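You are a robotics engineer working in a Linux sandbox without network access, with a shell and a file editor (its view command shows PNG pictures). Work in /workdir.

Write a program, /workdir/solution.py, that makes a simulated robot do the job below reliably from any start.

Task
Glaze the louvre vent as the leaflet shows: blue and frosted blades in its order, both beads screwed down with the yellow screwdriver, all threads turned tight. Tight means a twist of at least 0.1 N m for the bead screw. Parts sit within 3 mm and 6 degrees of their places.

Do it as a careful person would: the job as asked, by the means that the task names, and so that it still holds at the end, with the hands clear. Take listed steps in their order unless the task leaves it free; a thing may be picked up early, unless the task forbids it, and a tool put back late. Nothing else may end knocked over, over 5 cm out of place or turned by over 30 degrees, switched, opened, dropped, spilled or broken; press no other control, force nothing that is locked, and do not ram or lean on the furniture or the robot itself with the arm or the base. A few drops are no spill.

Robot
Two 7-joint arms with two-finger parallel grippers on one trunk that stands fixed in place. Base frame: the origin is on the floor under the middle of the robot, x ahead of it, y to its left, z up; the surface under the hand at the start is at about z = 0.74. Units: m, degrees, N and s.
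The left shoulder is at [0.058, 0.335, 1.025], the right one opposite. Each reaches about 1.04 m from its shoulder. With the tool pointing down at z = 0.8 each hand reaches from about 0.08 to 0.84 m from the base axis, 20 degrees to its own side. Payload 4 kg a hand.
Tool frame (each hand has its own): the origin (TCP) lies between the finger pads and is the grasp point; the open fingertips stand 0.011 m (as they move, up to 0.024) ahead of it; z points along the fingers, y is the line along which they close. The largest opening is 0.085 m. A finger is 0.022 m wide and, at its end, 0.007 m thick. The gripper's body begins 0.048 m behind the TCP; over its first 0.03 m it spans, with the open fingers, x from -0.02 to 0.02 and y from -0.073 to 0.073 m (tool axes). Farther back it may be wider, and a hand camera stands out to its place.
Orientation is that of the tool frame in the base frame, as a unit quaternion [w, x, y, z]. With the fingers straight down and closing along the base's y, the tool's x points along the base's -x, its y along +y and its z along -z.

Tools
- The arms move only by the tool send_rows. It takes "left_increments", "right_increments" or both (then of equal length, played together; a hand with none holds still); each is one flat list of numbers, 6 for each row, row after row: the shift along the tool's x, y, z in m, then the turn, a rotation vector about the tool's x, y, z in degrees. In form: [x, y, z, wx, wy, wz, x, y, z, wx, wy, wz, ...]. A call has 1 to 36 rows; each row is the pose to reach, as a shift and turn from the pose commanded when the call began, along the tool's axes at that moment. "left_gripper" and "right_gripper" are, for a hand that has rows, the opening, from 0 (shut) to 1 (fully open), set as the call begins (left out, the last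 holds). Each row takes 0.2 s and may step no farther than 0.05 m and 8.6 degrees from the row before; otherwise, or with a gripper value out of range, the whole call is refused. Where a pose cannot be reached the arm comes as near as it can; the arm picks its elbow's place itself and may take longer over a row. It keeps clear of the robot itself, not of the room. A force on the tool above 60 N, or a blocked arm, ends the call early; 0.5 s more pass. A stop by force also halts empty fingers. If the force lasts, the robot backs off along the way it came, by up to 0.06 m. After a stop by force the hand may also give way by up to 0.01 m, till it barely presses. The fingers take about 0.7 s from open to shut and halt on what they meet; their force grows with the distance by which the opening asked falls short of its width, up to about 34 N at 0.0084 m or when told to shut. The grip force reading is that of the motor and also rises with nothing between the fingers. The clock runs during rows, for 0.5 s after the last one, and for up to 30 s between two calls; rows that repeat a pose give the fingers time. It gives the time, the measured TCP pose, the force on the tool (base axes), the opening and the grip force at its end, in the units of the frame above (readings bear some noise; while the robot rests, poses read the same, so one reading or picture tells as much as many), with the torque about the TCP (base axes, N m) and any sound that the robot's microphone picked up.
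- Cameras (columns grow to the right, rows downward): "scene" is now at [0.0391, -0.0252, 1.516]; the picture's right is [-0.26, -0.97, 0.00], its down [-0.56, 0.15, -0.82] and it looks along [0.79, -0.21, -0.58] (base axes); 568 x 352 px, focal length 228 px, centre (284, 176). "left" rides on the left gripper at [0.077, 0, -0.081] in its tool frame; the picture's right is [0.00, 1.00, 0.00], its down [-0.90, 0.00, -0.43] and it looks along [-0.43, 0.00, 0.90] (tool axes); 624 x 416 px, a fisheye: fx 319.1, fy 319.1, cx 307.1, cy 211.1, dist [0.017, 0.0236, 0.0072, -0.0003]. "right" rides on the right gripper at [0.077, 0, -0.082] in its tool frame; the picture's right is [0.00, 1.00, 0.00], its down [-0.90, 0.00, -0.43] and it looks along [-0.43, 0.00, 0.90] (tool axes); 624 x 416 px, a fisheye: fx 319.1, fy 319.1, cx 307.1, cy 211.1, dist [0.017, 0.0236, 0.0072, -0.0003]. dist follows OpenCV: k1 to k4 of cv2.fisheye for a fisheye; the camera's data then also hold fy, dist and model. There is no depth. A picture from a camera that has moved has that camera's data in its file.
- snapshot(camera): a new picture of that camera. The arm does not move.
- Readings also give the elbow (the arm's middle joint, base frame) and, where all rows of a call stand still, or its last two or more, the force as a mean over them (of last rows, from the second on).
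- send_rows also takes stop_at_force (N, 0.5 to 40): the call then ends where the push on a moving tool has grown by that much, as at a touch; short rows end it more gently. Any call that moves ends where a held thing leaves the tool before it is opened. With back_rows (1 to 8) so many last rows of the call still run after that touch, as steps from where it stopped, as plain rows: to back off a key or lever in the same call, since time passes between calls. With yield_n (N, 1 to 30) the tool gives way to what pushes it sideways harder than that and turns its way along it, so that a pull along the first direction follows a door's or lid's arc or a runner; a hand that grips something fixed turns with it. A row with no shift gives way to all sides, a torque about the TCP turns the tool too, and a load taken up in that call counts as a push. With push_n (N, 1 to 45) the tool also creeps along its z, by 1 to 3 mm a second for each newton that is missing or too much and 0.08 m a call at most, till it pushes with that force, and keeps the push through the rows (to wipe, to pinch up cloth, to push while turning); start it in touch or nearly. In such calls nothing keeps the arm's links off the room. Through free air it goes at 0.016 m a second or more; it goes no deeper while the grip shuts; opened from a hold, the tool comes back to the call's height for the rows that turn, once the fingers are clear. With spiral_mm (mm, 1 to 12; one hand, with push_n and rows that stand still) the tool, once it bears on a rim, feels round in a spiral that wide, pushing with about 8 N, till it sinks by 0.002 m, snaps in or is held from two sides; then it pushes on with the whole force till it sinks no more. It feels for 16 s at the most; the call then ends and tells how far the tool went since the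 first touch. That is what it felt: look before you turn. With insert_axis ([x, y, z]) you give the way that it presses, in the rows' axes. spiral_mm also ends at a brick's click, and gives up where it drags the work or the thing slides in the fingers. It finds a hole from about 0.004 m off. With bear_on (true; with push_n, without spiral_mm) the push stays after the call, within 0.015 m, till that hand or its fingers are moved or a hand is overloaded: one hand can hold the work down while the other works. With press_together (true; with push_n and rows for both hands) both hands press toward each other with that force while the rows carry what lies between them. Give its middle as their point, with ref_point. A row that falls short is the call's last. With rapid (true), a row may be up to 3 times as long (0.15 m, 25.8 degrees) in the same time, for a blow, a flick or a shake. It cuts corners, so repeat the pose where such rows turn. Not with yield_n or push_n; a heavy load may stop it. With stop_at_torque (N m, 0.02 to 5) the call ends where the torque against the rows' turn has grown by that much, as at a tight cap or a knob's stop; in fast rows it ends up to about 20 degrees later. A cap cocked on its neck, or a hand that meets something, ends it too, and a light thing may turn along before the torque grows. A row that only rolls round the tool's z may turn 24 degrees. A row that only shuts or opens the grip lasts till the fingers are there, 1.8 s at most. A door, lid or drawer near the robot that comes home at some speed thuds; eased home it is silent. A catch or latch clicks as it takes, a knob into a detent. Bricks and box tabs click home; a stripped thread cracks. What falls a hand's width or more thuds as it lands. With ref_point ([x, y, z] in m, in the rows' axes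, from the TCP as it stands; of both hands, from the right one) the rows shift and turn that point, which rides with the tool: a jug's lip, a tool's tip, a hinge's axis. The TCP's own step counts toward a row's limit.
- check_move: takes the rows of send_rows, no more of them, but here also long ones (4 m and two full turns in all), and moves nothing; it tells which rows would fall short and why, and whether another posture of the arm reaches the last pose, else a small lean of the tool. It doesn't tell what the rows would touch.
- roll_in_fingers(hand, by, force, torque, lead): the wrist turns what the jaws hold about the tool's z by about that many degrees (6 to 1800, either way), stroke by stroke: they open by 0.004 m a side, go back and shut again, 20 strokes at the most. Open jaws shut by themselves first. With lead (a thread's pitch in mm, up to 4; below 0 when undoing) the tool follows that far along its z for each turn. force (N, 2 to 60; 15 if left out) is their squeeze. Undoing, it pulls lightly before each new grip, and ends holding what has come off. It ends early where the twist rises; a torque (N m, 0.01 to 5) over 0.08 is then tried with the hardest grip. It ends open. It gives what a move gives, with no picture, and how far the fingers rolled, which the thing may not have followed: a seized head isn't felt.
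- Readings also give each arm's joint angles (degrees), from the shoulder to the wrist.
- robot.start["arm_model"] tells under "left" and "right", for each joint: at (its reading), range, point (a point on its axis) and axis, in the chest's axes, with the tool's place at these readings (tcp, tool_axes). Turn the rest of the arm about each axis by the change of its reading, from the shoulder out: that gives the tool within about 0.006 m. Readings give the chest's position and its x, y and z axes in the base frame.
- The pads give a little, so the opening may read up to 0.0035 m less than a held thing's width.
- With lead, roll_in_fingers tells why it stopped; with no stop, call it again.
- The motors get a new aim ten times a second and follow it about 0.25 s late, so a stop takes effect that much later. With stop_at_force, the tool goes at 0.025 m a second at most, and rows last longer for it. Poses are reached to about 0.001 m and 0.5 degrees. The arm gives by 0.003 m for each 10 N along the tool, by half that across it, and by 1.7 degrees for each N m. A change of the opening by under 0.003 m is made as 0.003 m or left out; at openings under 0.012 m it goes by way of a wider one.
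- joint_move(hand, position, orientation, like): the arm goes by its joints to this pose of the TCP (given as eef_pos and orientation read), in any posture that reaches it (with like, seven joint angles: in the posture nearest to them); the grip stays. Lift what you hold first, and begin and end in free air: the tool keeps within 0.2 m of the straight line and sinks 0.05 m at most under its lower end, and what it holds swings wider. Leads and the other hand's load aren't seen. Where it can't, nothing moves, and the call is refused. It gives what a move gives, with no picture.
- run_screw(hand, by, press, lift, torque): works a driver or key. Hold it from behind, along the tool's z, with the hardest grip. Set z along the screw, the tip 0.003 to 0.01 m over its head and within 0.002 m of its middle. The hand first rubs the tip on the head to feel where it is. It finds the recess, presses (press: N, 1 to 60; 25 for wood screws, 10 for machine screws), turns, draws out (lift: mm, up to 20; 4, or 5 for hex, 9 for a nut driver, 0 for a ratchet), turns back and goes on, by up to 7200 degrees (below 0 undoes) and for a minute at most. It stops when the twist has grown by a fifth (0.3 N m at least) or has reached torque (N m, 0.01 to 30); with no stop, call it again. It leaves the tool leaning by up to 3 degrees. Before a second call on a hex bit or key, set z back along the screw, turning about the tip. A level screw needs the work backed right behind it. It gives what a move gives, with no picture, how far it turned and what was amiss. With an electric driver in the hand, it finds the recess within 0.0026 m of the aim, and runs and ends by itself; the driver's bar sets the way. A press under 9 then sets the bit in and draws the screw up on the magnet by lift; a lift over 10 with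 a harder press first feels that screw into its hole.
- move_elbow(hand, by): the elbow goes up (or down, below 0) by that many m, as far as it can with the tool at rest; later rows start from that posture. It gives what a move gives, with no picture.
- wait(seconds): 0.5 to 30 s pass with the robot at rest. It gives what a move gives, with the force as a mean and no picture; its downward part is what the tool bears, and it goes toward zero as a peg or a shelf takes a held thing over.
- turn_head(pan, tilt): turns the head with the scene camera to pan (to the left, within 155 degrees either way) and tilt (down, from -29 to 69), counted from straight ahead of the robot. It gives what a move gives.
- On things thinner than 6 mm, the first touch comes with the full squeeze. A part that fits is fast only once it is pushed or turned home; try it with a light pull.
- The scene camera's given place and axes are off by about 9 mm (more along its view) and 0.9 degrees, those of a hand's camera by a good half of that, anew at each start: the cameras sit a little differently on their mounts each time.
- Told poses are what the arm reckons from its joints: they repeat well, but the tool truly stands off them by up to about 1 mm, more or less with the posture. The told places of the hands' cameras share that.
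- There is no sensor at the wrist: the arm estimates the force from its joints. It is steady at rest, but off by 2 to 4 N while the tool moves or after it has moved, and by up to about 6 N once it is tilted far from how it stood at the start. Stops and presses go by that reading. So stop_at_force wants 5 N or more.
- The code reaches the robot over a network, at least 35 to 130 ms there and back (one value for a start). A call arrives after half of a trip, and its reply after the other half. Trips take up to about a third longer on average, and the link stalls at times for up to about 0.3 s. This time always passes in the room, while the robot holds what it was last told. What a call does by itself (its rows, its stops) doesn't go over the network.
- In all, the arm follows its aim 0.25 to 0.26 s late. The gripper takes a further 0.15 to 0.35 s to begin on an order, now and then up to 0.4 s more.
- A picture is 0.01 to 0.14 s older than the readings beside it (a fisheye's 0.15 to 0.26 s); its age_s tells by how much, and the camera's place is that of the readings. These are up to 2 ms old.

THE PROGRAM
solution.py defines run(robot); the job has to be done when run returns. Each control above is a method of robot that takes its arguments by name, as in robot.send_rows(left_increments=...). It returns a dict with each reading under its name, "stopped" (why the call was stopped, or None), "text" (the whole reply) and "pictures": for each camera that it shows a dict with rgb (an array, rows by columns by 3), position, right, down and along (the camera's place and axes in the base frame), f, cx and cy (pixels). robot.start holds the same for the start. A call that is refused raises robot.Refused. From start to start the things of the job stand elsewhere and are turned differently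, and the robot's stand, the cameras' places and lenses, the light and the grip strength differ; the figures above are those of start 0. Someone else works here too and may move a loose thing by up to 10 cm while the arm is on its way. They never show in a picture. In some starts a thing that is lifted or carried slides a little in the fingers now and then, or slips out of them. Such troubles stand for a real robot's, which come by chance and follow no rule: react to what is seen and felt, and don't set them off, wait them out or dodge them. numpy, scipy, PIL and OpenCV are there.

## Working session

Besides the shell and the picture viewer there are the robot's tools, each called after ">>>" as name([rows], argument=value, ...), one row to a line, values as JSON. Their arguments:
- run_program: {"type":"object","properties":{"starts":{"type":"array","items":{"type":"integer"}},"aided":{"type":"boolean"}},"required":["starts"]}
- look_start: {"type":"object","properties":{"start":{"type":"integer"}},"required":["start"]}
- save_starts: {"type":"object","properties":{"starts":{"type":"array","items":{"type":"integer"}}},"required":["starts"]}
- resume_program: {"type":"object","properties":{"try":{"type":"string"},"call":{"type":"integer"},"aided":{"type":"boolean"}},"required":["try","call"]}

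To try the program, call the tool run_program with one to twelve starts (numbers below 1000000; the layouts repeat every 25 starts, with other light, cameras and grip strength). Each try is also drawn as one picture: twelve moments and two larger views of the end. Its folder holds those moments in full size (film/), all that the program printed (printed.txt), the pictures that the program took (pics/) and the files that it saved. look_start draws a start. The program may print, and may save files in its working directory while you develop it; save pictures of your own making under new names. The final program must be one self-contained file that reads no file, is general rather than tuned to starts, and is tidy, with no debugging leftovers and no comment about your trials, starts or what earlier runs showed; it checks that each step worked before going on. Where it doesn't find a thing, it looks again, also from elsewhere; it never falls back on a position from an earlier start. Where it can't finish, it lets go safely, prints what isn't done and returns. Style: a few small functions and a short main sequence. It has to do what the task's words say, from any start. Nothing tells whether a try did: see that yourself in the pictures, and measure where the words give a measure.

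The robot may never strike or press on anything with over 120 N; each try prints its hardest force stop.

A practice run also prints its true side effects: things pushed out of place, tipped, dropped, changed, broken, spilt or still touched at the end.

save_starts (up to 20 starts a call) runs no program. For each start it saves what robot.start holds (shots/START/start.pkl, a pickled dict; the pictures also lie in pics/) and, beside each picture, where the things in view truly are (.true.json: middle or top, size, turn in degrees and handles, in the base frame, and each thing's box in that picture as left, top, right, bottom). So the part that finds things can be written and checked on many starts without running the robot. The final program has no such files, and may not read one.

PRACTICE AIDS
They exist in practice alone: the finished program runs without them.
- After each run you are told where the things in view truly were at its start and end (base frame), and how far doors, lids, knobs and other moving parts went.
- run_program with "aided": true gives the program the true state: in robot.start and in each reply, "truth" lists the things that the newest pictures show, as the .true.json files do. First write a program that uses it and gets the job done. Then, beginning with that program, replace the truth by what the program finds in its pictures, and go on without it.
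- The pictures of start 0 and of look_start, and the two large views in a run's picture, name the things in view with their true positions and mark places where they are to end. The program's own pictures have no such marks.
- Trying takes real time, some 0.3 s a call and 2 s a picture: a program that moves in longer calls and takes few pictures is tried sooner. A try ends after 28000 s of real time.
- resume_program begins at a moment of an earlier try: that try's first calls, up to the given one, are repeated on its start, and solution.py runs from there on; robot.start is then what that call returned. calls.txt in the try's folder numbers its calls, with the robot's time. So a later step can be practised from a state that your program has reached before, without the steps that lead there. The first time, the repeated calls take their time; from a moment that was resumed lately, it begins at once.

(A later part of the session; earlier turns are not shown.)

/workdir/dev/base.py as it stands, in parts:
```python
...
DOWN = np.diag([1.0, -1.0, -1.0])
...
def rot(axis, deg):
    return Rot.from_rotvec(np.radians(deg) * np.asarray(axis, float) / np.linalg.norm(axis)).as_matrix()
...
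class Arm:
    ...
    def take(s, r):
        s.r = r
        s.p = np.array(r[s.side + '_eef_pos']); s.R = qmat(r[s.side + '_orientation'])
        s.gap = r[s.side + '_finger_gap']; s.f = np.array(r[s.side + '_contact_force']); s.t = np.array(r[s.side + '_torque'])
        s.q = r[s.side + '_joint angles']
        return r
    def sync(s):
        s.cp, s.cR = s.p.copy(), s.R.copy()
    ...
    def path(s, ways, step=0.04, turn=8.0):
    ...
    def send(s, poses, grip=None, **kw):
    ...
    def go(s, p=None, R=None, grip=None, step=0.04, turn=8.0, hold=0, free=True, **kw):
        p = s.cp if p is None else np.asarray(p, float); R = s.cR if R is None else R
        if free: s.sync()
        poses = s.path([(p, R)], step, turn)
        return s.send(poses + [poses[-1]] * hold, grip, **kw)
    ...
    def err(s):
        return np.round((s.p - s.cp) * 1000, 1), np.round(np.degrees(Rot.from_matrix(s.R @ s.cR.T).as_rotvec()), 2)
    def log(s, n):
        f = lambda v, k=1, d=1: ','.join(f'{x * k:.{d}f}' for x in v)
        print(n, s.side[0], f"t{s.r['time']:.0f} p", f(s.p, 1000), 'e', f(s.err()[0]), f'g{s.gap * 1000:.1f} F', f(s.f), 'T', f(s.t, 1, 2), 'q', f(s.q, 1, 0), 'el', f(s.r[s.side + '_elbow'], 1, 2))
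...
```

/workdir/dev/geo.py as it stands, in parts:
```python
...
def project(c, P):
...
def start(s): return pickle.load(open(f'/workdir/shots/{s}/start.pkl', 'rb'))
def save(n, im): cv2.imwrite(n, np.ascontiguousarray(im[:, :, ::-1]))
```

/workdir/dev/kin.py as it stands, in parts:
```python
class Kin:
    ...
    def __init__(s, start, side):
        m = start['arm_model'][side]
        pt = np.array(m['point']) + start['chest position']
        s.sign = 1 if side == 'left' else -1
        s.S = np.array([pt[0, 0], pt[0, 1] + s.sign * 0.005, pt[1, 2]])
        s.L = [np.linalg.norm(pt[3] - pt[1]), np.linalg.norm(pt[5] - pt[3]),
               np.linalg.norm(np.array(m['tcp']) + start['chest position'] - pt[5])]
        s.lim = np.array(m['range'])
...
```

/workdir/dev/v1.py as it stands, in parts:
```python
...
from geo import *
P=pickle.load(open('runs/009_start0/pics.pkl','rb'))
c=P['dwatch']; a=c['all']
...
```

View /workdir/pics/a.png

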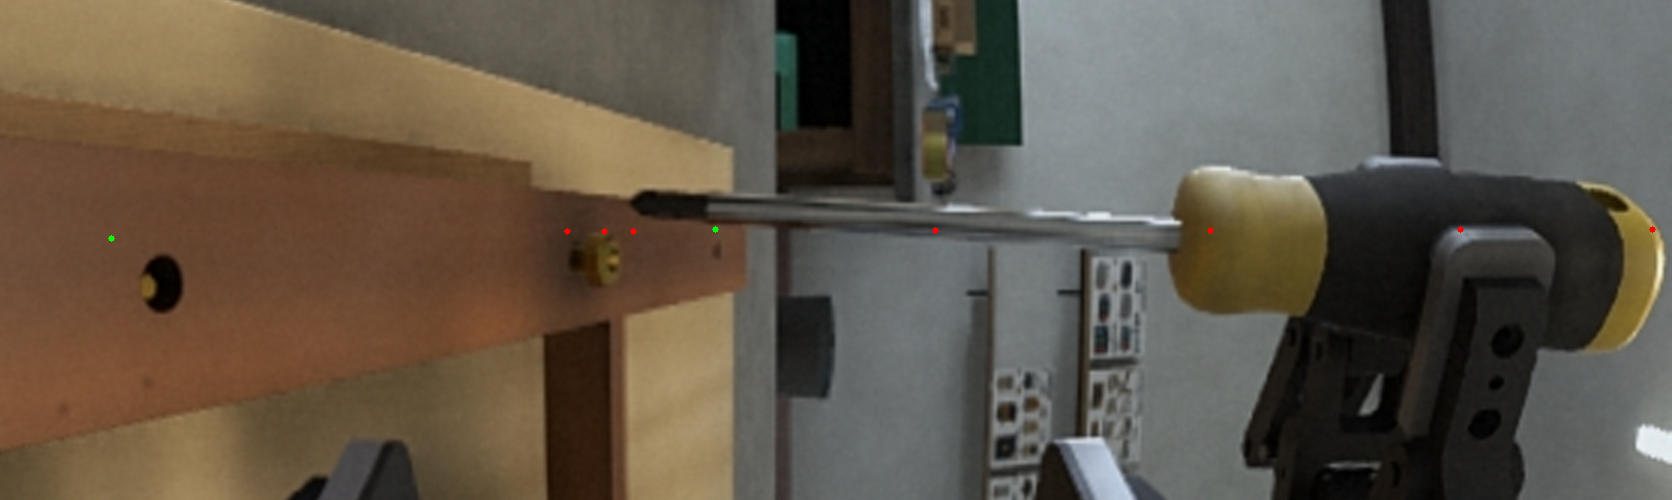

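View /workdir/pics/b.png

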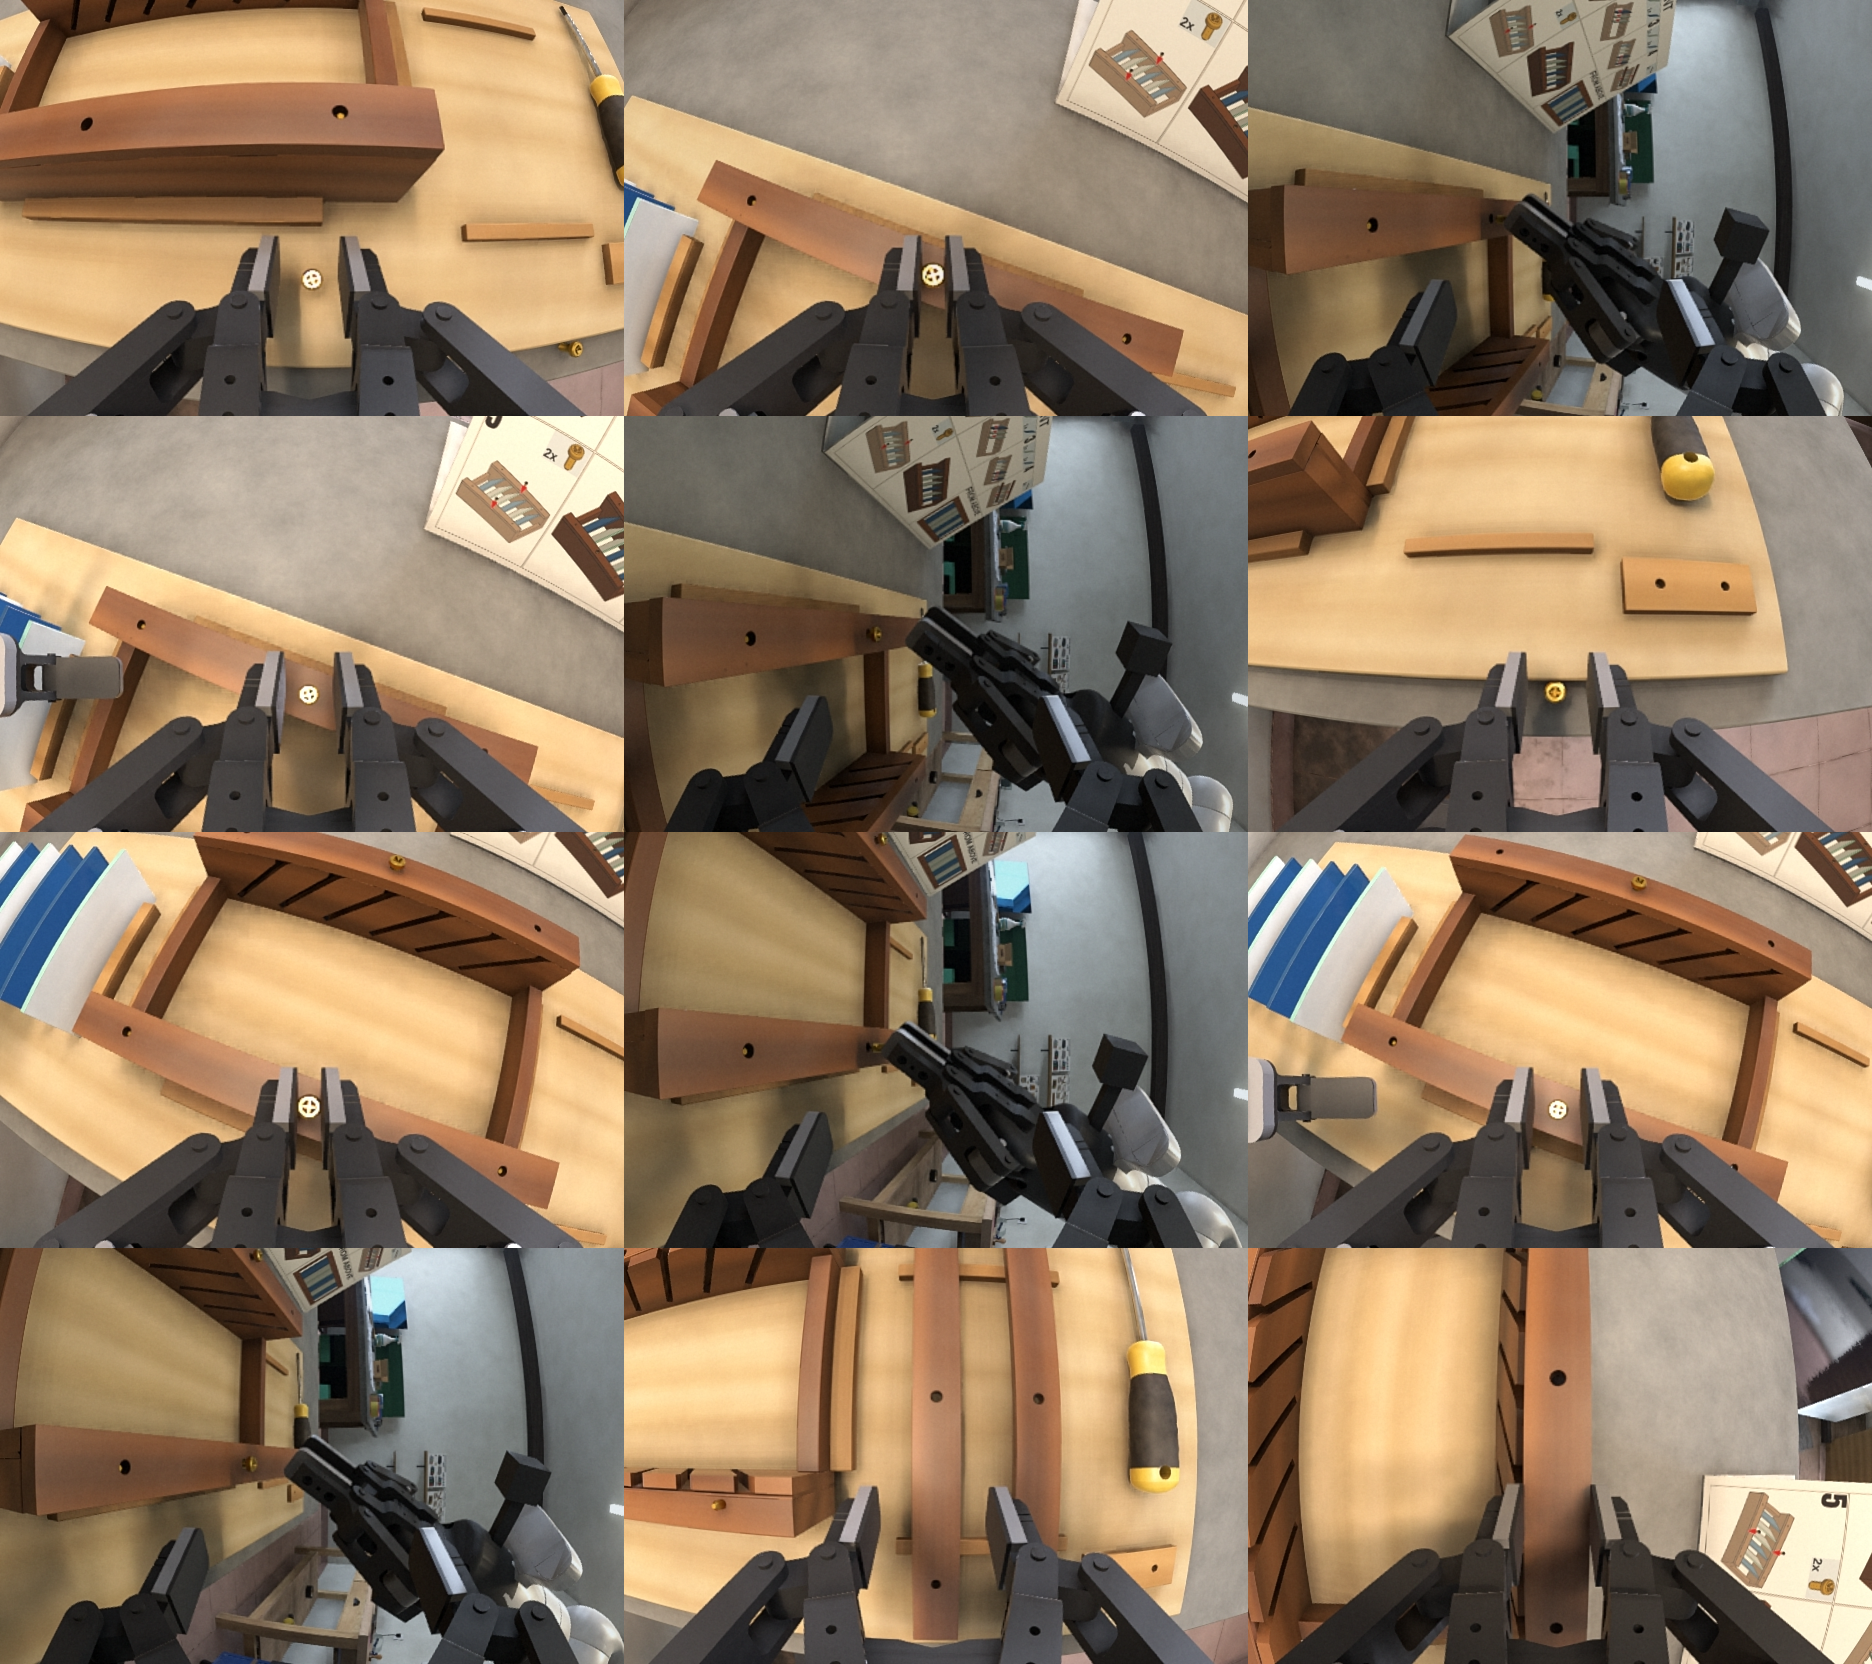

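```bash
cd /workdir; python - <<'E'
import pickle
P=pickle.load(open('runs/009_start0/pics.pkl','rb'))
c=P['dwatch']; print(c.keys(), c['all'])
s=pickle.load(open('shots/0/start.pkl','rb')); print(s.keys())
import json
open('dev/s0.py','w').write('S0='+repr({k:s[k] for k in ('arm_model','chest position')})+'\n')
E
head -c 600 dev/s0.py
cat > dev/e5.py <<'E'
def up(a):
    a.take(a.robot.move_elbow(hand=a.side, by=0.3)); a.sync()
def run(robot):
    robot.start = robot.wait(seconds=0.5)
    L, R = Arm(robot, 'left', S0), Arm(robot, 'right', S0)
    B = np.array([0.695, -0.05, 0.755]); F = B + [0.025, 0, 0]
    hole = F + [0.082, 0, 0.074]
    tip = np.array([-0.157, 0, 0.0205])
    def pose(a, h):
        Rp = rot(Z, 21 + a) @ rot(Y, -86.5) @ DOWN
        return hole + [0, 0, h] - Rp @ tip, Rp
    W = rot(X, -75) @ rot(Y, -25) @ DOWN
    def snap(n):
        c = L.snap(n); c['rp'], c['rR'] = R.p, R.R
    R.go(*pose(0, 0.016), hold=1); R.log('mid'); snap('mid')
    for a0, a in ((0, 45), (45, -45), (-45, 0)):
        R.send([pose(b, 0.016) for b in np.linspace(a0, a, int(abs(a - a0) / 8) + 2)[1:]] + [pose(a, 0.016)]); R.log(f'a{a}'); snap(f'a{a}')
    for yaw in (-35, -60):
        L.go(hole + rot(Z, -yaw) @ [-0.035, 0.07, 0.05], rot(Z, -yaw) @ W, hold=1); L.log('w'); snap(f'y{yaw}')
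    snap('last')
E
cat dev/base.py dev/kin.py dev/s0.py dev/e5.py > solution.py
```

```text
dict_keys(['position', 'right', 'down', 'along', 'f', 'cx', 'cy', 'fy', 'dist', 'model', 'age_s', 'rgb', 'tcp', 'R', 'all']) {'stopped': None, 'taken': ''}
dict_keys(['stopped', 'text', 'time', 'left_eef_pos', 'left_orientation', 'left_contact_force', 'left_torque', 'left_finger_gap', 'left_finger_force', 'left_joint angles', 'left_elbow', 'right_eef_pos', 'right_orientation', 'right_contact_force', 'right_torque', 'right_finger_gap', 'right_finger_force', 'right_joint angles', 'right_elbow', 'chest position', 'chest axes', 'head pan, tilt', 'pictures', 'arm_model'])
S0={'arm_model': {'left': {'at': [-23.93, 38.7, -73.15, 80.92, 36.8, 86.89, 132.82], 'range': [[-175.0, 175.0], [-126.0, 126.0], [-175.0, 175.0], [2.0, 145.0], [-175.0, 175.0], [-117.0, 117.0], [-175.0, 175.0]], 'point': [[0.06, 0.33, -0.1284], [0.0578, 0.3349, 0.0], [0.1755, 0.3941, 0.1642], [0.2921, 0.4439, 0.3322], [0.4298, 0.2874, 0.3243], [0.5014, 0.2096, 0.3184], [0.5011, 0.2097, 0.151]], 'axis': [[0.0, 0.0, -1.0], [-0.4057, 0.914, 0.0], [0.5715, 0.2537, 0.7804], [0.5651, 0.568, -0.5984], [0.6778, -0.7332, -0.0559], [0.7343, 0.6788, -0.0005], [-0.0015, 0.0009, -1.0]], 'slides': [False, F
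```

>>> resume_program(try="runs/009_start0", call=83)

```text
start 0: the program ran to its end; ended at 148 s after 14 calls; force stops 0; side effects: louvre driver is still touched; louvre bead1 is still touched; picture: runs/010_start0/film.png
truly, at the start (base frame, m): blue blade middle [0.695, 0.196, 0.79], turned -90.0 degrees; frosted blade middle [0.695, 0.16, 0.79], turned -90.0 degrees; frosted blade middle [0.695, 0.268, 0.79], turned -90.0 degrees; blue blade middle [0.695, 0.232, 0.79], turned -90.0 degrees; frosted blade middle [0.695, 0.34, 0.79], turned -90.0 degrees; blue blade middle [0.695, 0.304, 0.79], turned -90.0 degrees; glazing bead middle [0.695, -0.265, 0.768], turned 0.0 degrees; glazing bead middle [0.695, -0.325, 0.768], turned 0.0 degrees; bead screw middle [0.579, -0.15, 0.764], turned -162.0 degrees; bead screw middle [0.524, -0.329, 0.749], turned -6.0 degrees; louvre frame middle [0.72, -0.05, 0.79], turned -90.0 degrees; louvre job board middle [0.695, -0.05, 0.755], turned -90.0 degrees; cross screwdriver middle [0.74, -0.41, 0.77], turned 0.0 degrees
truly, at the end (base frame, m): blue blade middle [0.695, 0.196, 0.79], turned -90.0 degrees; frosted blade middle [0.695, 0.16, 0.79], turned -90.0 degrees; frosted blade middle [0.695, 0.268, 0.79], turned -90.0 degrees; blue blade middle [0.695, 0.232, 0.79], turned -90.0 degrees; frosted blade middle [0.695, 0.34, 0.79], turned -90.0 degrees; blue blade middle [0.695, 0.304, 0.79], turned -90.0 degrees; glazing bead middle [0.801, -0.051, 0.824], turned 90.0 degrees; glazing bead middle [0.637, -0.052, 0.824], turned 90.0 degrees; bead screw middle [0.801, -0.051, 0.828], turned -144.0 degrees; cross screwdriver middle [0.8, -0.05, 0.949], turned -172.0 degrees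; louvre frame middle [0.719, -0.051, 0.79], turned -90.0 degrees; louvre job board middle [0.695, -0.05, 0.755], turned -90.0 degrees; louvre leaflet middle [1.081, -0.314, 0.873], turned -92.0 degrees
mid r t132 p 791.2,-53.6,1003.0 e -0.6,0.3,0.0 g33.5 F -3.8,-0.1,1.2 T -0.09,0.10,0.03 q 25,50,8,102,1,-58,-7 el 0.35,-0.20,1.30
a45 r t134 p 797.0,-60.3,1002.8 e -0.6,-0.4,-0.2 g33.5 F -1.7,-1.0,0.2 T 0.06,0.09,0.09 q 4,62,12,69,70,-77,-50 el 0.43,-0.31,1.22
a-45 r t138 p 791.7,-44.9,1003.0 e -0.4,0.7,0.0 g33.2 F -3.9,2.8,0.7 T 0.13,-0.19,-0.18 q 41,61,-2,69,-76,-71,48 el 0.34,-0.09,1.23
a0 r t140 p 791.2,-53.5,1003.2 e -0.6,0.4,0.2 g33.2 F -2.9,1.1,-0.1 T -0.02,-0.06,-0.17 q 20,50,-1,101,0,-57,0 el 0.36,-0.23,1.30
w l t142 p 733.9,-11.9,878.5 e 0.7,0.8,-0.5 g85.3 F 0.3,1.1,2.3 T 0.32,0.54,0.02 q 29,58,6,104,-174,58,90 el 0.37,0.16,1.25
w l t148 p 726.3,-42.1,885.0 e 2.4,3.2,6.0 g84.4 F 1.9,2.7,8.3 T 0.29,0.61,-0.27 q 84,101,93,95,-140,22,-42 el 0.12,-0.08,0.94
```

```bash
cd /workdir; cat > dev/v1.py <<'E'
import sys; sys.path.insert(0,'/workdir/dev')
from geo import *
P=pickle.load(open('runs/010_start0/pics.pkl','rb'))
ims=[]
for k in ('mid','a45','a-45','a0','y-35','y-60'):
    c=P[k]; uv=project(c,[0.802,-0.05,0.86]).astype(int); print(k,uv)
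    im=cv2.getRectSubPix(c['rgb'],(180,90),(float(uv[0]),float(uv[1])))
    ims.append(cv2.resize(im,None,fx=4,fy=4,interpolation=cv2.INTER_CUBIC))
save('pics/b.png',np.vstack([np.hstack(ims[i:i+2]) for i in range(0,6,2)]))
E
python dev/v1.py
```

```text
mid [306 210]
a45 [307 210]
a-45 [307 210]
a0 [306 210]
y-35 [308 210]
y-60 [295 217]
```

View /workdir/pics/b.png

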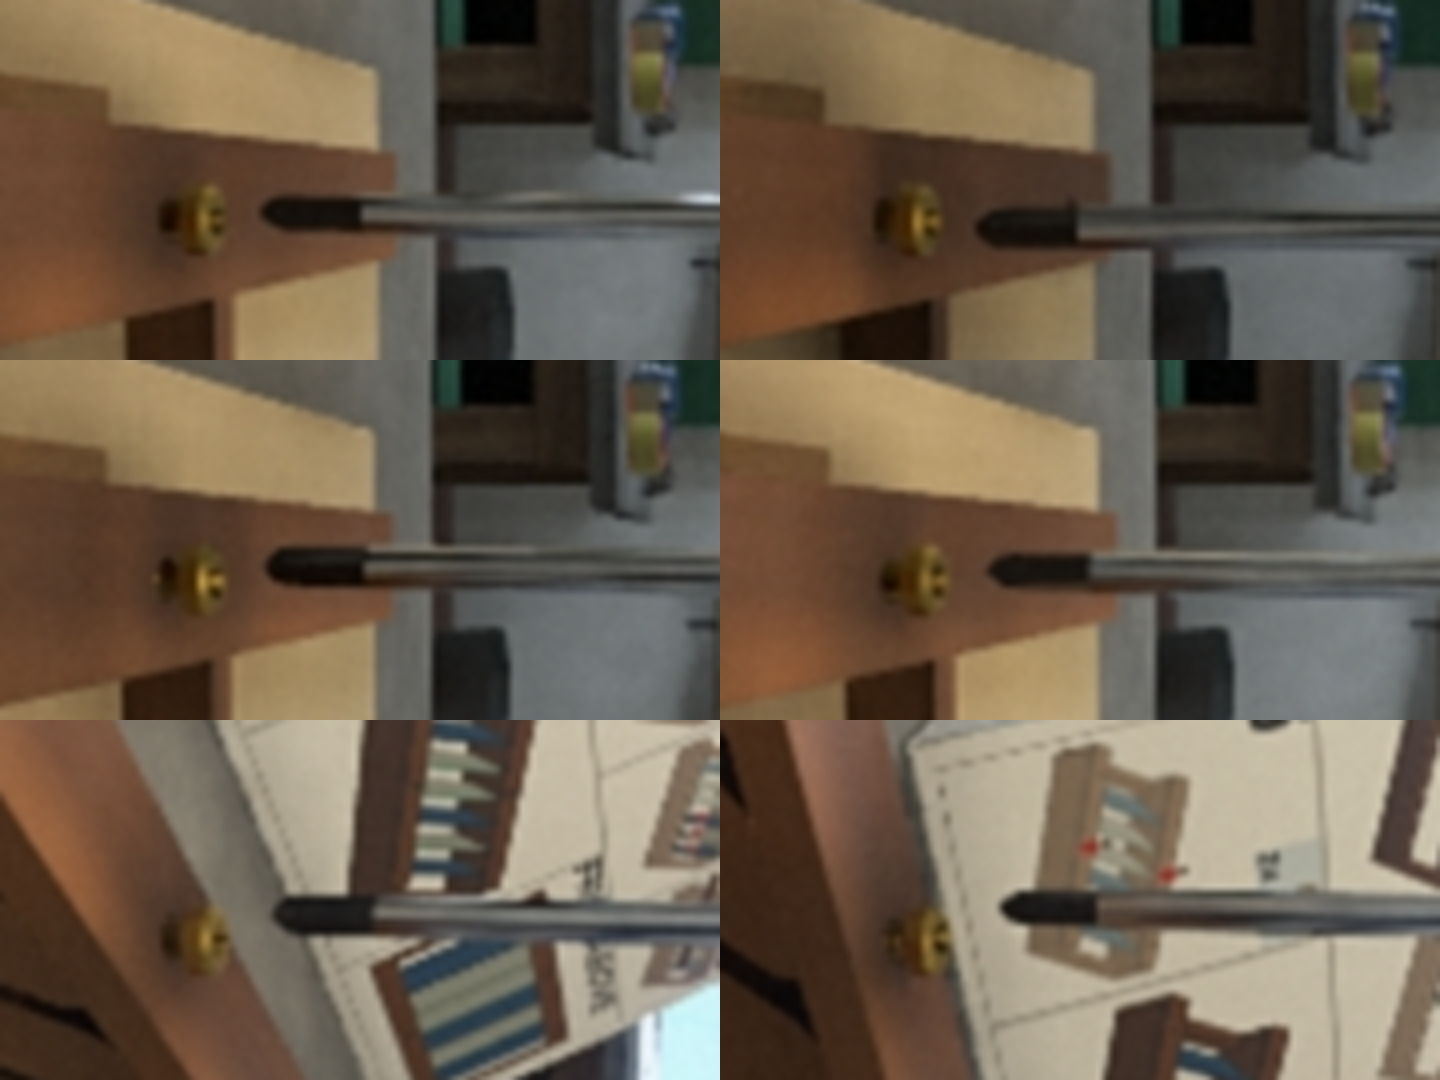

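```bash
cd /workdir; cat > dev/e5.py <<'E'
def up(a):
    a.take(a.robot.move_elbow(hand=a.side, by=0.3)); a.sync()
def run(robot):
    robot.start = robot.wait(seconds=0.5)
    L, R = Arm(robot, 'left', S0), Arm(robot, 'right', S0)
    B = np.array([0.695, -0.05, 0.755]); F = B + [0.025, 0, 0]
    hole = F + [0.082, 0, 0.074]
    aim = hole + [0.0015, -0.0020, 0]
    tip = np.array([-0.157, -0.0013, 0.0238])
    def pose(a, h):
        Rp = rot(Z, 21 + a) @ rot(Y, -86.0) @ DOWN
        return aim + [0, 0, h] - Rp @ tip, Rp
    def arc(a0, a, h, st=8):
        return [pose(b, h) for b in np.linspace(a0, a, int(abs(a - a0) / st) + 2)[1:]]
    W = rot(X, -70) @ rot(Y, -25) @ DOWN
    def snap(n):
        c = L.snap(n); c['rp'], c['rR'] = R.p, R.R
    def watch(yaw):
        L.go(hole + rot(Z, yaw) @ [-0.045, 0.06, 0.06], rot(Z, yaw) @ W, grip=0.03, hold=1)
    watch(0)
    R.go(*pose(0, 0.014)); R.send(arc(0, 48, 0.014) + [pose(48, 0.014)]); R.log('start'); snap('s0')
    watch(30); L.log('w'); snap('s30')
    R.go(*pose(48, 0.009), free=False, hold=1); R.log('close')
    ax = [float(v) for v in R.cR.T @ -Z]
    r = R.send([pose(48, 0.009)] * 10, push_n=8, insert_axis=ax); print(r['text'][:300]); R.log('push'); snap('p30')
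    print('tip', (R.p + R.R @ tip - aim) * 1000)
    watch(0); snap('p0')
E
cat dev/base.py dev/kin.py dev/s0.py dev/e5.py > solution.py
```

```text
(no output)
```

>>> resume_program(try="runs/009_start0", call=83)

```text
start 0: the program ran to its end; ended at 143 s after 12 calls; force stops 0; side effects: louvre driver is still touched; picture: runs/011_start0/film.png
truly, at the start (base frame, m): blue blade middle [0.695, 0.196, 0.79], turned -90.0 degrees; frosted blade middle [0.695, 0.16, 0.79], turned -90.0 degrees; frosted blade middle [0.695, 0.268, 0.79], turned -90.0 degrees; blue blade middle [0.695, 0.232, 0.79], turned -90.0 degrees; frosted blade middle [0.695, 0.34, 0.79], turned -90.0 degrees; blue blade middle [0.695, 0.304, 0.79], turned -90.0 degrees; glazing bead middle [0.695, -0.265, 0.768], turned 0.0 degrees; glazing bead middle [0.695, -0.325, 0.768], turned 0.0 degrees; bead screw middle [0.579, -0.15, 0.764], turned -162.0 degrees; bead screw middle [0.524, -0.329, 0.749], turned -6.0 degrees; louvre frame middle [0.72, -0.05, 0.79], turned -90.0 degrees; louvre job board middle [0.695, -0.05, 0.755], turned -90.0 degrees; cross screwdriver middle [0.74, -0.41, 0.77], turned 0.0 degrees
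truly, at the end (base frame, m): blue blade middle [0.695, 0.196, 0.79], turned -90.0 degrees; frosted blade middle [0.695, 0.16, 0.79], turned -90.0 degrees; frosted blade middle [0.695, 0.268, 0.79], turned -90.0 degrees; blue blade middle [0.695, 0.232, 0.79], turned -90.0 degrees; frosted blade middle [0.695, 0.34, 0.79], turned -90.0 degrees; blue blade middle [0.695, 0.304, 0.79], turned -90.0 degrees; glazing bead middle [0.802, -0.05, 0.824], turned 90.0 degrees; glazing bead middle [0.638, -0.05, 0.824], turned 90.0 degrees; bead screw middle [0.802, -0.051, 0.828], turned -144.0 degrees; cross screwdriver middle [0.802, -0.056, 0.937], turned -123.0 degrees; louvre frame middle [0.72, -0.05, 0.79], turned -90.0 degrees; louvre job board middle [0.695, -0.05, 0.755], turned -90.0 degrees; louvre leaflet middle [1.081, -0.314, 0.873], turned -92.0 degrees
start r t135 p 799.7,-64.4,1001.2 e -0.4,0.0,-0.1 g33.5 F -3.1,0.2,0.4 T -0.09,0.01,-0.17 q 3,64,12,63,73,-79,-54 el 0.44,-0.31,1.21
w l t137 p 732.7,-20.6,888.4 e -0.3,-0.1,-0.6 g29.6 F -1.2,-0.6,-0.2 T 0.12,0.23,0.36 q 32,55,14,103,-164,52,81 el 0.35,0.15,1.27
close r t138 p 799.8,-64.4,996.4 e -0.3,0.0,0.1 g33.2 F -1.9,-1.0,0.0 T -0.08,-0.08,0.09 q 3,64,12,63,73,-79,-54 el 0.44,-0.31,1.21
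time: 140.7
left_eef_pos: [0.7329, -0.0204, 0.8887]
left_orientation: [0.499, 0.739, 0.326, 0.315]
left_contact_force: [-1.2, -0.6, -0.3]
left_mean force: [-1.14, -0.65, -0.35]
left_torque: [0.11, 0.22, 0.36]
left_finger_gap: 0.0296
left_finger_force: 0.1
left_joint angles: [32.5, 54.7, 13.9, 102.7,
push r t141 p 799.3,-63.7,991.6 e -0.8,0.7,-4.7 g33.2 F -3.5,-0.4,7.4 T -0.12,0.07,0.02 q 3,65,12,63,73,-79,-53 el 0.44,-0.31,1.20
tip [-1.0069  1.6425  4.3947]
```

```bash
cd /workdir; cat > dev/v1.py <<'E'
import sys; sys.path.insert(0,'/workdir/dev')
from geo import *
P=pickle.load(open(f'runs/{sys.argv[1]}/pics.pkl','rb'))
ims=[]; X=float(sys.argv[2]) if len(sys.argv)>2 else 0.802
for k,c in P.items():
    uv=project(c,[X,-0.05,0.84]).astype(int)
    im=cv2.getRectSubPix(c['rgb'],(64,48),(float(uv[0]),float(uv[1]+8)))
    im=cv2.resize(im,None,fx=5,fy=5,interpolation=cv2.INTER_CUBIC); im=(255*(im/255)**0.7).astype(np.uint8)
    cv2.putText(im,k,(3,15),0,0.6,(255,255,255),1); ims.append(im)
while len(ims)%5: ims.append(ims[0]*0)
save('pics/b.png',np.vstack([np.hstack(ims[i:i+5]) for i in range(0,len(ims),5)]))
E
python dev/v1.py 011_start0; cat runs/011_start0/calls.txt | tail -14
```

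```text
82 129.4 s send_rows
83 129.5 s snapshot
84 130.6 s wait
85 132.1 s send_rows
86 132.9 s send_rows
87 135.2 s send_rows
88 135.2 s snapshot
89 137.0 s send_rows
90 137.1 s snapshot
91 138.1 s send_rows
92 140.7 s send_rows
93 140.8 s snapshot
94 142.5 s send_rows
95 142.6 s snapshot
```

View /workdir/pics/b.png

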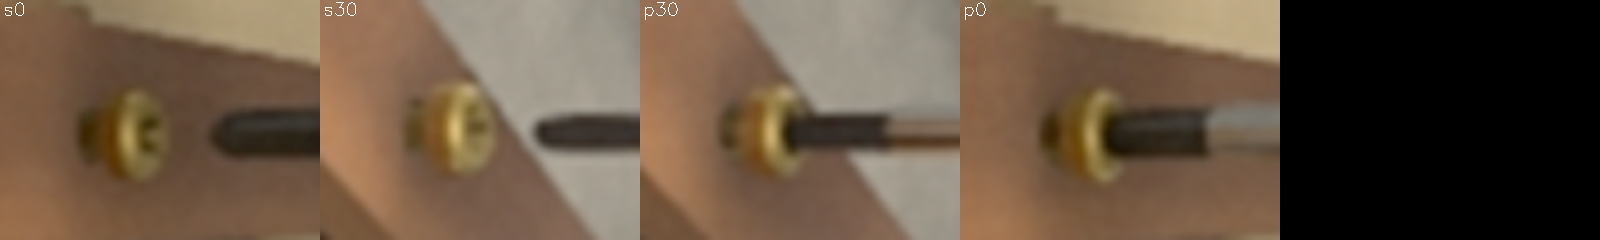

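```bash
cd /workdir; cat > dev/e5.py <<'E'
def up(a):
    a.take(a.robot.move_elbow(hand=a.side, by=0.3)); a.sync()
def run(robot):
    robot.start = robot.wait(seconds=0.5)
    L, R = Arm(robot, 'left', S0), Arm(robot, 'right', S0)
    B = np.array([0.695, -0.05, 0.755]); F = B + [0.025, 0, 0]
    hole = F + [0.082, 0, 0.074]
    aim = hole + [0.0015, -0.0020, 0]
    tip = np.array([-0.157, -0.0013, 0.0238])
    def pose(a, h):
        Rp = rot(Z, 21 + a) @ rot(Y, -86.0) @ DOWN
        return aim + [0, 0, h] - Rp @ tip, Rp
    def arc(a0, a, h, st=8):
        return [pose(b, h) for b in np.linspace(a0, a, int(abs(a - a0) / st) + 2)[1:]]
    def snap(n):
        c = L.snap(n); c['rp'], c['rR'] = R.p, R.R
    def note(n):
        t = (R.p + R.R @ tip - aim) * 1000
        print(n, f"t{R.r['time']:.0f}", np.round(t, 1), 'F', R.f, 'T', R.t, 'yaw err', R.err()[1], 'el', np.round(R.r['right_elbow'], 2))
        return t[2] / 1000
    h = 0.0044
    for k in range(8):
        R.sync()
        ax = [float(v) for v in R.cR.T @ -Z]
        r = R.send(arc(48, -48, h), push_n=8, insert_axis=ax); h = note(f'turn{k}')
        if k == 0: print(r['text'][-400:])
        R.sync()
        R.send([pose(-48, h + 0.006)] + arc(-48, 48, h + 0.007) + [pose(48, h + 0.007)]); note('   up'); snap(f'u{k}')
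        R.go(*pose(48, h + 0.001)); note('   in')
        h += 0.001
E
cat dev/base.py dev/kin.py dev/s0.py dev/e5.py > solution.py
```

```text
(no output)
```

>>> resume_program(try="runs/011_start0", call=95)

```text
start 0: the program ran to its end; ended at 210 s after 33 calls; force stops 0; side effects: louvre driver is still touched; picture: runs/012_start0/film.png
truly, at the start (base frame, m): blue blade middle [0.695, 0.196, 0.79], turned -90.0 degrees; frosted blade middle [0.695, 0.16, 0.79], turned -90.0 degrees; frosted blade middle [0.695, 0.268, 0.79], turned -90.0 degrees; blue blade middle [0.695, 0.232, 0.79], turned -90.0 degrees; frosted blade middle [0.695, 0.34, 0.79], turned -90.0 degrees; blue blade middle [0.695, 0.304, 0.79], turned -90.0 degrees; glazing bead middle [0.695, -0.265, 0.768], turned 0.0 degrees; glazing bead middle [0.695, -0.325, 0.768], turned 0.0 degrees; bead screw middle [0.579, -0.15, 0.764], turned -162.0 degrees; bead screw middle [0.524, -0.329, 0.749], turned -6.0 degrees; louvre frame middle [0.72, -0.05, 0.79], turned -90.0 degrees; louvre job board middle [0.695, -0.05, 0.755], turned -90.0 degrees; cross screwdriver middle [0.74, -0.41, 0.77], turned 0.0 degrees
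truly, at the end (base frame, m): blue blade middle [0.695, 0.196, 0.79], turned -90.0 degrees; frosted blade middle [0.695, 0.16, 0.79], turned -90.0 degrees; frosted blade middle [0.695, 0.268, 0.79], turned -90.0 degrees; blue blade middle [0.695, 0.232, 0.79], turned -90.0 degrees; frosted blade middle [0.695, 0.34, 0.79], turned -90.0 degrees; blue blade middle [0.695, 0.304, 0.79], turned -90.0 degrees; glazing bead middle [0.802, -0.05, 0.824], turned 90.0 degrees; glazing bead middle [0.639, -0.05, 0.824], turned 90.0 degrees; bead screw middle [0.802, -0.05, 0.828], turned -154.0 degrees; cross screwdriver middle [0.799, -0.058, 0.931], turned -138.0 degrees; louvre frame middle [0.72, -0.05, 0.79], turned -90.0 degrees; louvre job board middle [0.695, -0.05, 0.755], turned -90.0 degrees; louvre leaflet middle [1.081, -0.314, 0.873], turned -92.0 degrees
-3.1  3. ] F [-3.   5.  13.1] T [ 0.07 -0.31 -0.26] yaw err [-0.24 -2.19 -0.1 ] el [ 0.31 -0.04  1.2 ]
   up t159 [-4.9  0.6  2.4] F [-1.   1.   7.5] T [-0.18  0.32  0.09] yaw err [ 0.11  1.38 -0.34] el [ 0.44 -0.29  1.2 ]
   in t160 [-3.5  0.7  2.4] F [-5.1  0.7  5. ] T [-0.01  0.75 -0.01] yaw err [-0.03  0.9  -0.03] el [ 0.44 -0.29  1.2 ]
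turn2 t163 [ 8.1 -2.   2.8] F [-2.9  4.9 13.6] T [ 0.12 -0.34 -0.14] yaw err [ 0.22 -2.06  0.3 ] el [ 0.3  -0.03  1.2 ]
   up t167 [-3.5  1.   1.6] F [-3.7 -0.2  5. ] T [ 0.    0.   -0.14] yaw err [-0.28  1.11 -0.19] el [ 0.44 -0.29  1.2 ]
   in t168 [-2.9  0.7  1.4] F [-4.   0.7  4.8] T [-0.18  0.37  0.05] yaw err [ 0.02  0.54 -0.02] el [ 0.44 -0.29  1.2 ]
turn3 t171 [ 6.   3.8 -3.7] F [-1.7  5.6 11.1] T [ 0.74 -0.16  0.08] yaw err [ 0.78 -1.53  0.69] el [ 0.3  -0.02  1.19]
   up t176 [-3.4 -5.7 -4.6] F [-2.5 -1.3  3. ] T [-0.24 -0.04  0.  ] yaw err [-1.26  0.92 -0.78] el [ 0.44 -0.29  1.2 ]
   in t176 [-1.4 -0.6 -4. ] F [-3.5  0.7 -0.4] T [ 0.    0.03 -0.16] yaw err [-0.02  0.32  0.35] el [ 0.44 -0.29  1.19]
turn4 t180 [ 6.3  5.3 -4.8] F [-0.6  5.4 15.3] T [ 0.51 -0.46 -0.3 ] yaw err [ 1.17 -1.86 -0.14] el [ 0.3  -0.03  1.19]
   up t184 [-4.9  0.2 -5.5] F [-2.2  1.8  6.1] T [ 0.    0.27 -0.03] yaw err [-0.24  1.34  0.03] el [ 0.44 -0.28  1.19]
   in t185 [-0.8 -1.3 -5.5] F [-4.5  0.5  6.9] T [-0.26  0.41 -0.38] yaw err [-0.18  0.4   0.06] el [ 0.44 -0.29  1.19]
turn5 t188 [ 6.8 -0.1 -5.4] F [-0.8  4.7 16.2] T [ 0.22 -0.54 -0.3 ] yaw err [ 0.16 -1.95  0.05] el [ 0.3  -0.02  1.19]
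   up t192 [-3.7  0.7 -6.1] F [-3.7  1.4  6.8] T [ 0.    0.25 -0.22] yaw err [ 0.16  1.32 -0.16] el [ 0.44 -0.29  1.19]
   in t193 [-1.9  0.  -5.9] F [-4.3  0.   4.1] T [ 0.14  0.34 -0.05] yaw err [-0.03  0.3  -0.23] el [ 0.44 -0.29  1.19]
turn6 t196 [ 4.4 -0.9 -7.3] F [-2.5  3.5 17.3] T [ 0.42 -0.29  0.1 ] yaw err [ 0.14 -1.04  0.48] el [ 0.3  -0.03  1.19]
   up t201 [-3.9  0.5 -8.4] F [-3.7  0.2  4.8] T [ 0.16  0.18 -0.13] yaw err [-0.49  0.96 -0.48] el [ 0.44 -0.28  1.19]
   in t201 [-0.7 -0.2 -8.3] F [-4.1 -0.1  3.6] T [ 0.1   0.25 -0.29] yaw err [-0.04  0.22  0.47] el [ 0.45 -0.28  1.18]
turn7 t205 [ 5.9 -1.1 -8.6] F [-1.   4.5 17.9] T [ 0.19 -0.39 -0.22] yaw err [ 0.23 -1.55 -0.44] el [ 0.3  -0.02  1.19]
   up t209 [-4.6  1.6 -9.3] F [-3.1  1.8  5.3] T [ 0.12  0.18 -0.21] yaw err [0.11 1.3  0.5 ] el [ 0.45 -0.28  1.19]
   in t210 [-0.5  0.3 -8.8] F [-3.4 -0.7  4.9] T [-0.09  0.45 -0.03] yaw err [ 0.16  0.04 -0.09] el [ 0.45 -0.28  1.19]
```

```bash
cd /workdir; head -12 runs/012_start0/printed.txt | cut -c1-600; python dev/v1.py 012_start0
```

```text
turn0 t147 [ 3.7 -0.1  3.8] F [-2.8  3.3 11.1] T [ 0.07 -0.45 -0.04] yaw err [-0.01 -0.91 -0.01] el [ 0.32 -0.05  1.2 ]
11.1]
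right_torque: [0.07, -0.45, -0.04]
right_finger_gap: 0.0328
right_finger_force: 33.8
right_joint angles: [48.5, 64.7, 12.9, 65.2, -88.2, -65.3, 48.4]
right_elbow: [0.3159, -0.0482, 1.2039]
right joints allow a turn about the tool's z of: [220.0, -120.0]
chest position: [-0.0005, -0.0, 1.0246]
chest axes: [[1.0, 0.0, 0.0003], [0.0, 1.0, 0.0], [-0.0003, 0.0, 1.0]]
head pan, tilt: [-14.8, 35.2]
   up t151 [-4.   0.5  3.1] F [-2.9  1.1  3.2] T [ 0.05  0.08 -0.06] yaw err [ 0.06  1.05 -0.08] el [ 0.44 -0.3   1.2 ]
```

View /workdir/pics/b.png

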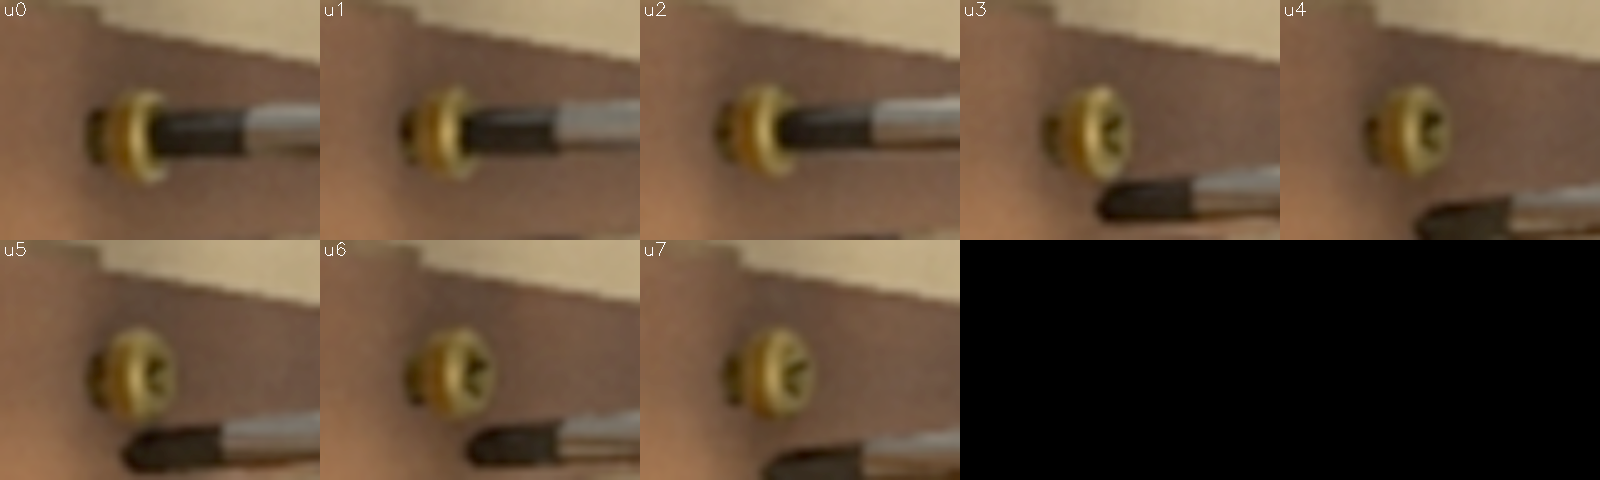

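```bash
cd /workdir; cat > dev/e5.py <<'E'
def up(a):
    a.take(a.robot.move_elbow(hand=a.side, by=0.3)); a.sync()
def run(robot):
    robot.start = robot.wait(seconds=0.5)
    L, R = Arm(robot, 'left', S0), Arm(robot, 'right', S0)
    B = np.array([0.695, -0.05, 0.755]); F = B + [0.025, 0, 0]
    hole = F + [0.082, 0, 0.074]
    aim = hole + [0.0015, -0.0020, 0]
    tip = np.array([-0.157, -0.0013, 0.0238])
    def pose(a, h):
        Rp = rot(Z, 21 + a) @ rot(Y, -86.0) @ DOWN
        return aim + [0, 0, h] - Rp @ tip, Rp
    def arc(a0, a, h, st=8):
        return [pose(b, h) for b in np.linspace(a0, a, int(abs(a - a0) / st) + 2)[1:]]
    def snap(n):
        c = L.snap(n); c['rp'], c['rR'] = R.p, R.R
    def note(n):
        t = (R.p + R.R @ tip - aim) * 1000
        print(n, f"t{R.r['time']:.0f}", np.round(t, 1), 'F', R.f, 'T', R.t, 'er', R.err()[1])
        return t[2] / 1000
    for h in (7, 5, 3, 1, -1, -3):
        R.send([pose(48, h / 1000)] * 2); note(f'h{h}')
    snap('p')
    for k in range(3):
        R.send(arc(48, -48, -0.003) + [pose(-48, -0.003)]); note('turn'); snap(f't{k}')
        R.send([pose(-48, 0.010)] * 2); note(' lift'); snap(f'l{k}')
        R.send(arc(-48, 48, 0.010) + [pose(48, 0.010)]); note(' back'); snap(f'b{k}')
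        R.send([pose(48, 0.004), pose(48, -0.003)]); note(' in'); snap(f'i{k}')
E
cat dev/base.py dev/kin.py dev/s0.py dev/e5.py > solution.py
```

```text
(no output)
```

>>> resume_program(try="runs/011_start0", call=91)

```text
start 0: the program ran to its end; ended at 174 s after 32 calls; force stops 0; side effects: louvre driver is still touched; picture: runs/013_start0/film.png
truly, at the start (base frame, m): blue blade middle [0.695, 0.196, 0.79], turned -90.0 degrees; frosted blade middle [0.695, 0.16, 0.79], turned -90.0 degrees; frosted blade middle [0.695, 0.268, 0.79], turned -90.0 degrees; blue blade middle [0.695, 0.232, 0.79], turned -90.0 degrees; frosted blade middle [0.695, 0.34, 0.79], turned -90.0 degrees; blue blade middle [0.695, 0.304, 0.79], turned -90.0 degrees; glazing bead middle [0.695, -0.265, 0.768], turned 0.0 degrees; glazing bead middle [0.695, -0.325, 0.768], turned 0.0 degrees; bead screw middle [0.579, -0.15, 0.764], turned -162.0 degrees; bead screw middle [0.524, -0.329, 0.749], turned -6.0 degrees; louvre frame middle [0.72, -0.05, 0.79], turned -90.0 degrees; louvre job board middle [0.695, -0.05, 0.755], turned -90.0 degrees; cross screwdriver middle [0.74, -0.41, 0.77], turned 0.0 degrees
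truly, at the end (base frame, m): blue blade middle [0.695, 0.196, 0.79], turned -90.0 degrees; frosted blade middle [0.695, 0.16, 0.79], turned -90.0 degrees; frosted blade middle [0.695, 0.268, 0.79], turned -90.0 degrees; blue blade middle [0.695, 0.232, 0.79], turned -90.0 degrees; frosted blade middle [0.695, 0.34, 0.79], turned -90.0 degrees; blue blade middle [0.695, 0.304, 0.79], turned -90.0 degrees; glazing bead middle [0.802, -0.051, 0.824], turned 89.0 degrees; glazing bead middle [0.638, -0.051, 0.824], turned 90.0 degrees; bead screw middle [0.802, -0.051, 0.828], turned 144.0 degrees; cross screwdriver middle [0.801, -0.061, 0.932], turned -110.0 degrees; louvre frame middle [0.72, -0.051, 0.79], turned -90.0 degrees; louvre job board middle [0.695, -0.05, 0.755], turned -90.0 degrees; louvre leaflet middle [1.081, -0.314, 0.873], turned -92.0 degrees
h7 t140 [ 0.5 -0.3  6.7] F [-4.2 -1.6 -0.3] T [-0.03 -0.06 -0.16] er [-0.01 -0.28 -0.08]
h5 t141 [-0.6  0.3  5.2] F [-3.7 -0.4  2.3] T [-0.16  0.11 -0.07] er [ 0.07 -0.12 -0.04]
h3 t142 [-0.7  1.3  4.5] F [-3.9  0.5  2.6] T [ 0.11  0.13 -0.04] er [ 0.21 -0.02 -0.05]
h1 t143 [-0.7  1.6  4.4] F [-4.7  0.5  5.6] T [ 0.1   0.23 -0.08] er [ 0.34  0.07 -0.05]
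h-1 t144 [-0.6  1.9  4.3] F [-4.8  0.8  6.9] T [ 0.16  0.23 -0.08] er [ 0.5  -0.02  0.02]
h-3 t145 [-0.3  2.1  4.4] F [-4.8  0.7  7.9] T [ 0.17  0.24 -0.08] er [ 0.59 -0.15  0.02]
   EXTRA [('right hand out of reach, approached as far as the arm can', 'row 13 (row 13: the arm would meet the other arm; short by 0.002 m and 8.0 degrees)')]
turn t149 [ 2.9 -4.8  3.6] F [-6.9 -5.5  9.3] T [ 0.12 -0.03  1.12] er [ 0.31 -0.64  9.82]
 lift t150 [ 1.6 -5.5  4.7] F [-4.  -4.4 -0.4] T [ 0.19 -0.1   0.85] er [ 0.01 -0.15  9.74]
 back t154 [ 0.7 -0.4  8.4] F [-2.4  0.4  0.3] T [-0.1   0.02 -0.04] er [-0.04 -0.29  7.73]
 in t155 [1.5 1.6 6.4] F [-3.3 -0.9  8.4] T [0.01 0.17 0.05] er [ 0.42 -0.67  7.69]
turn t158 [-1.  -7.3 -1.3] F [-8.2 -6.8  4.5] T [0.09 0.33 0.92] er [0.02 0.6  9.42]
 lift t160 [  0.3 -10.3   6.3] F [-7.7 -7.9 -2.3] T [-0.5  -0.27  0.8 ] er [-0.92  0.25  8.95]
 back t163 [-0.6  0.1  9.7] F [-1.3  0.3  1.1] T [-0.15  0.11  0.21] er [0.03 0.05 7.84]
 in t164 [-0.3  0.1 -3.1] F [-1.9  0.1  1.7] T [-0.15  0.06  0.21] er [ 0.01 -0.06  7.73]
turn t168 [-3.2 -7.6 -3. ] F [-7.  -7.9  5.6] T [0.02 0.37 1.12] er [-0.04  1.03  9.76]
 lift t169 [ -2.5 -10.5   4.7] F [-6.8 -6.8 -0.9] T [-0.55 -0.15  0.69] er [-0.94  0.83  9.13]
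 back t173 [-1.5 -0.5  9.6] F [-2.9 -1.6 -0.8] T [ 0.12  0.1  -0.08] er [0.12 0.21 7.78]
 in t174 [-1.   0.1 -3.1] F [-2.  -1.5  0.6] T [-0.02  0.07  0.18] er [0.16 0.14 7.6 ]
```

```bash
cd /workdir; python dev/v1.py 013_start0
```

```text
(no output)
```

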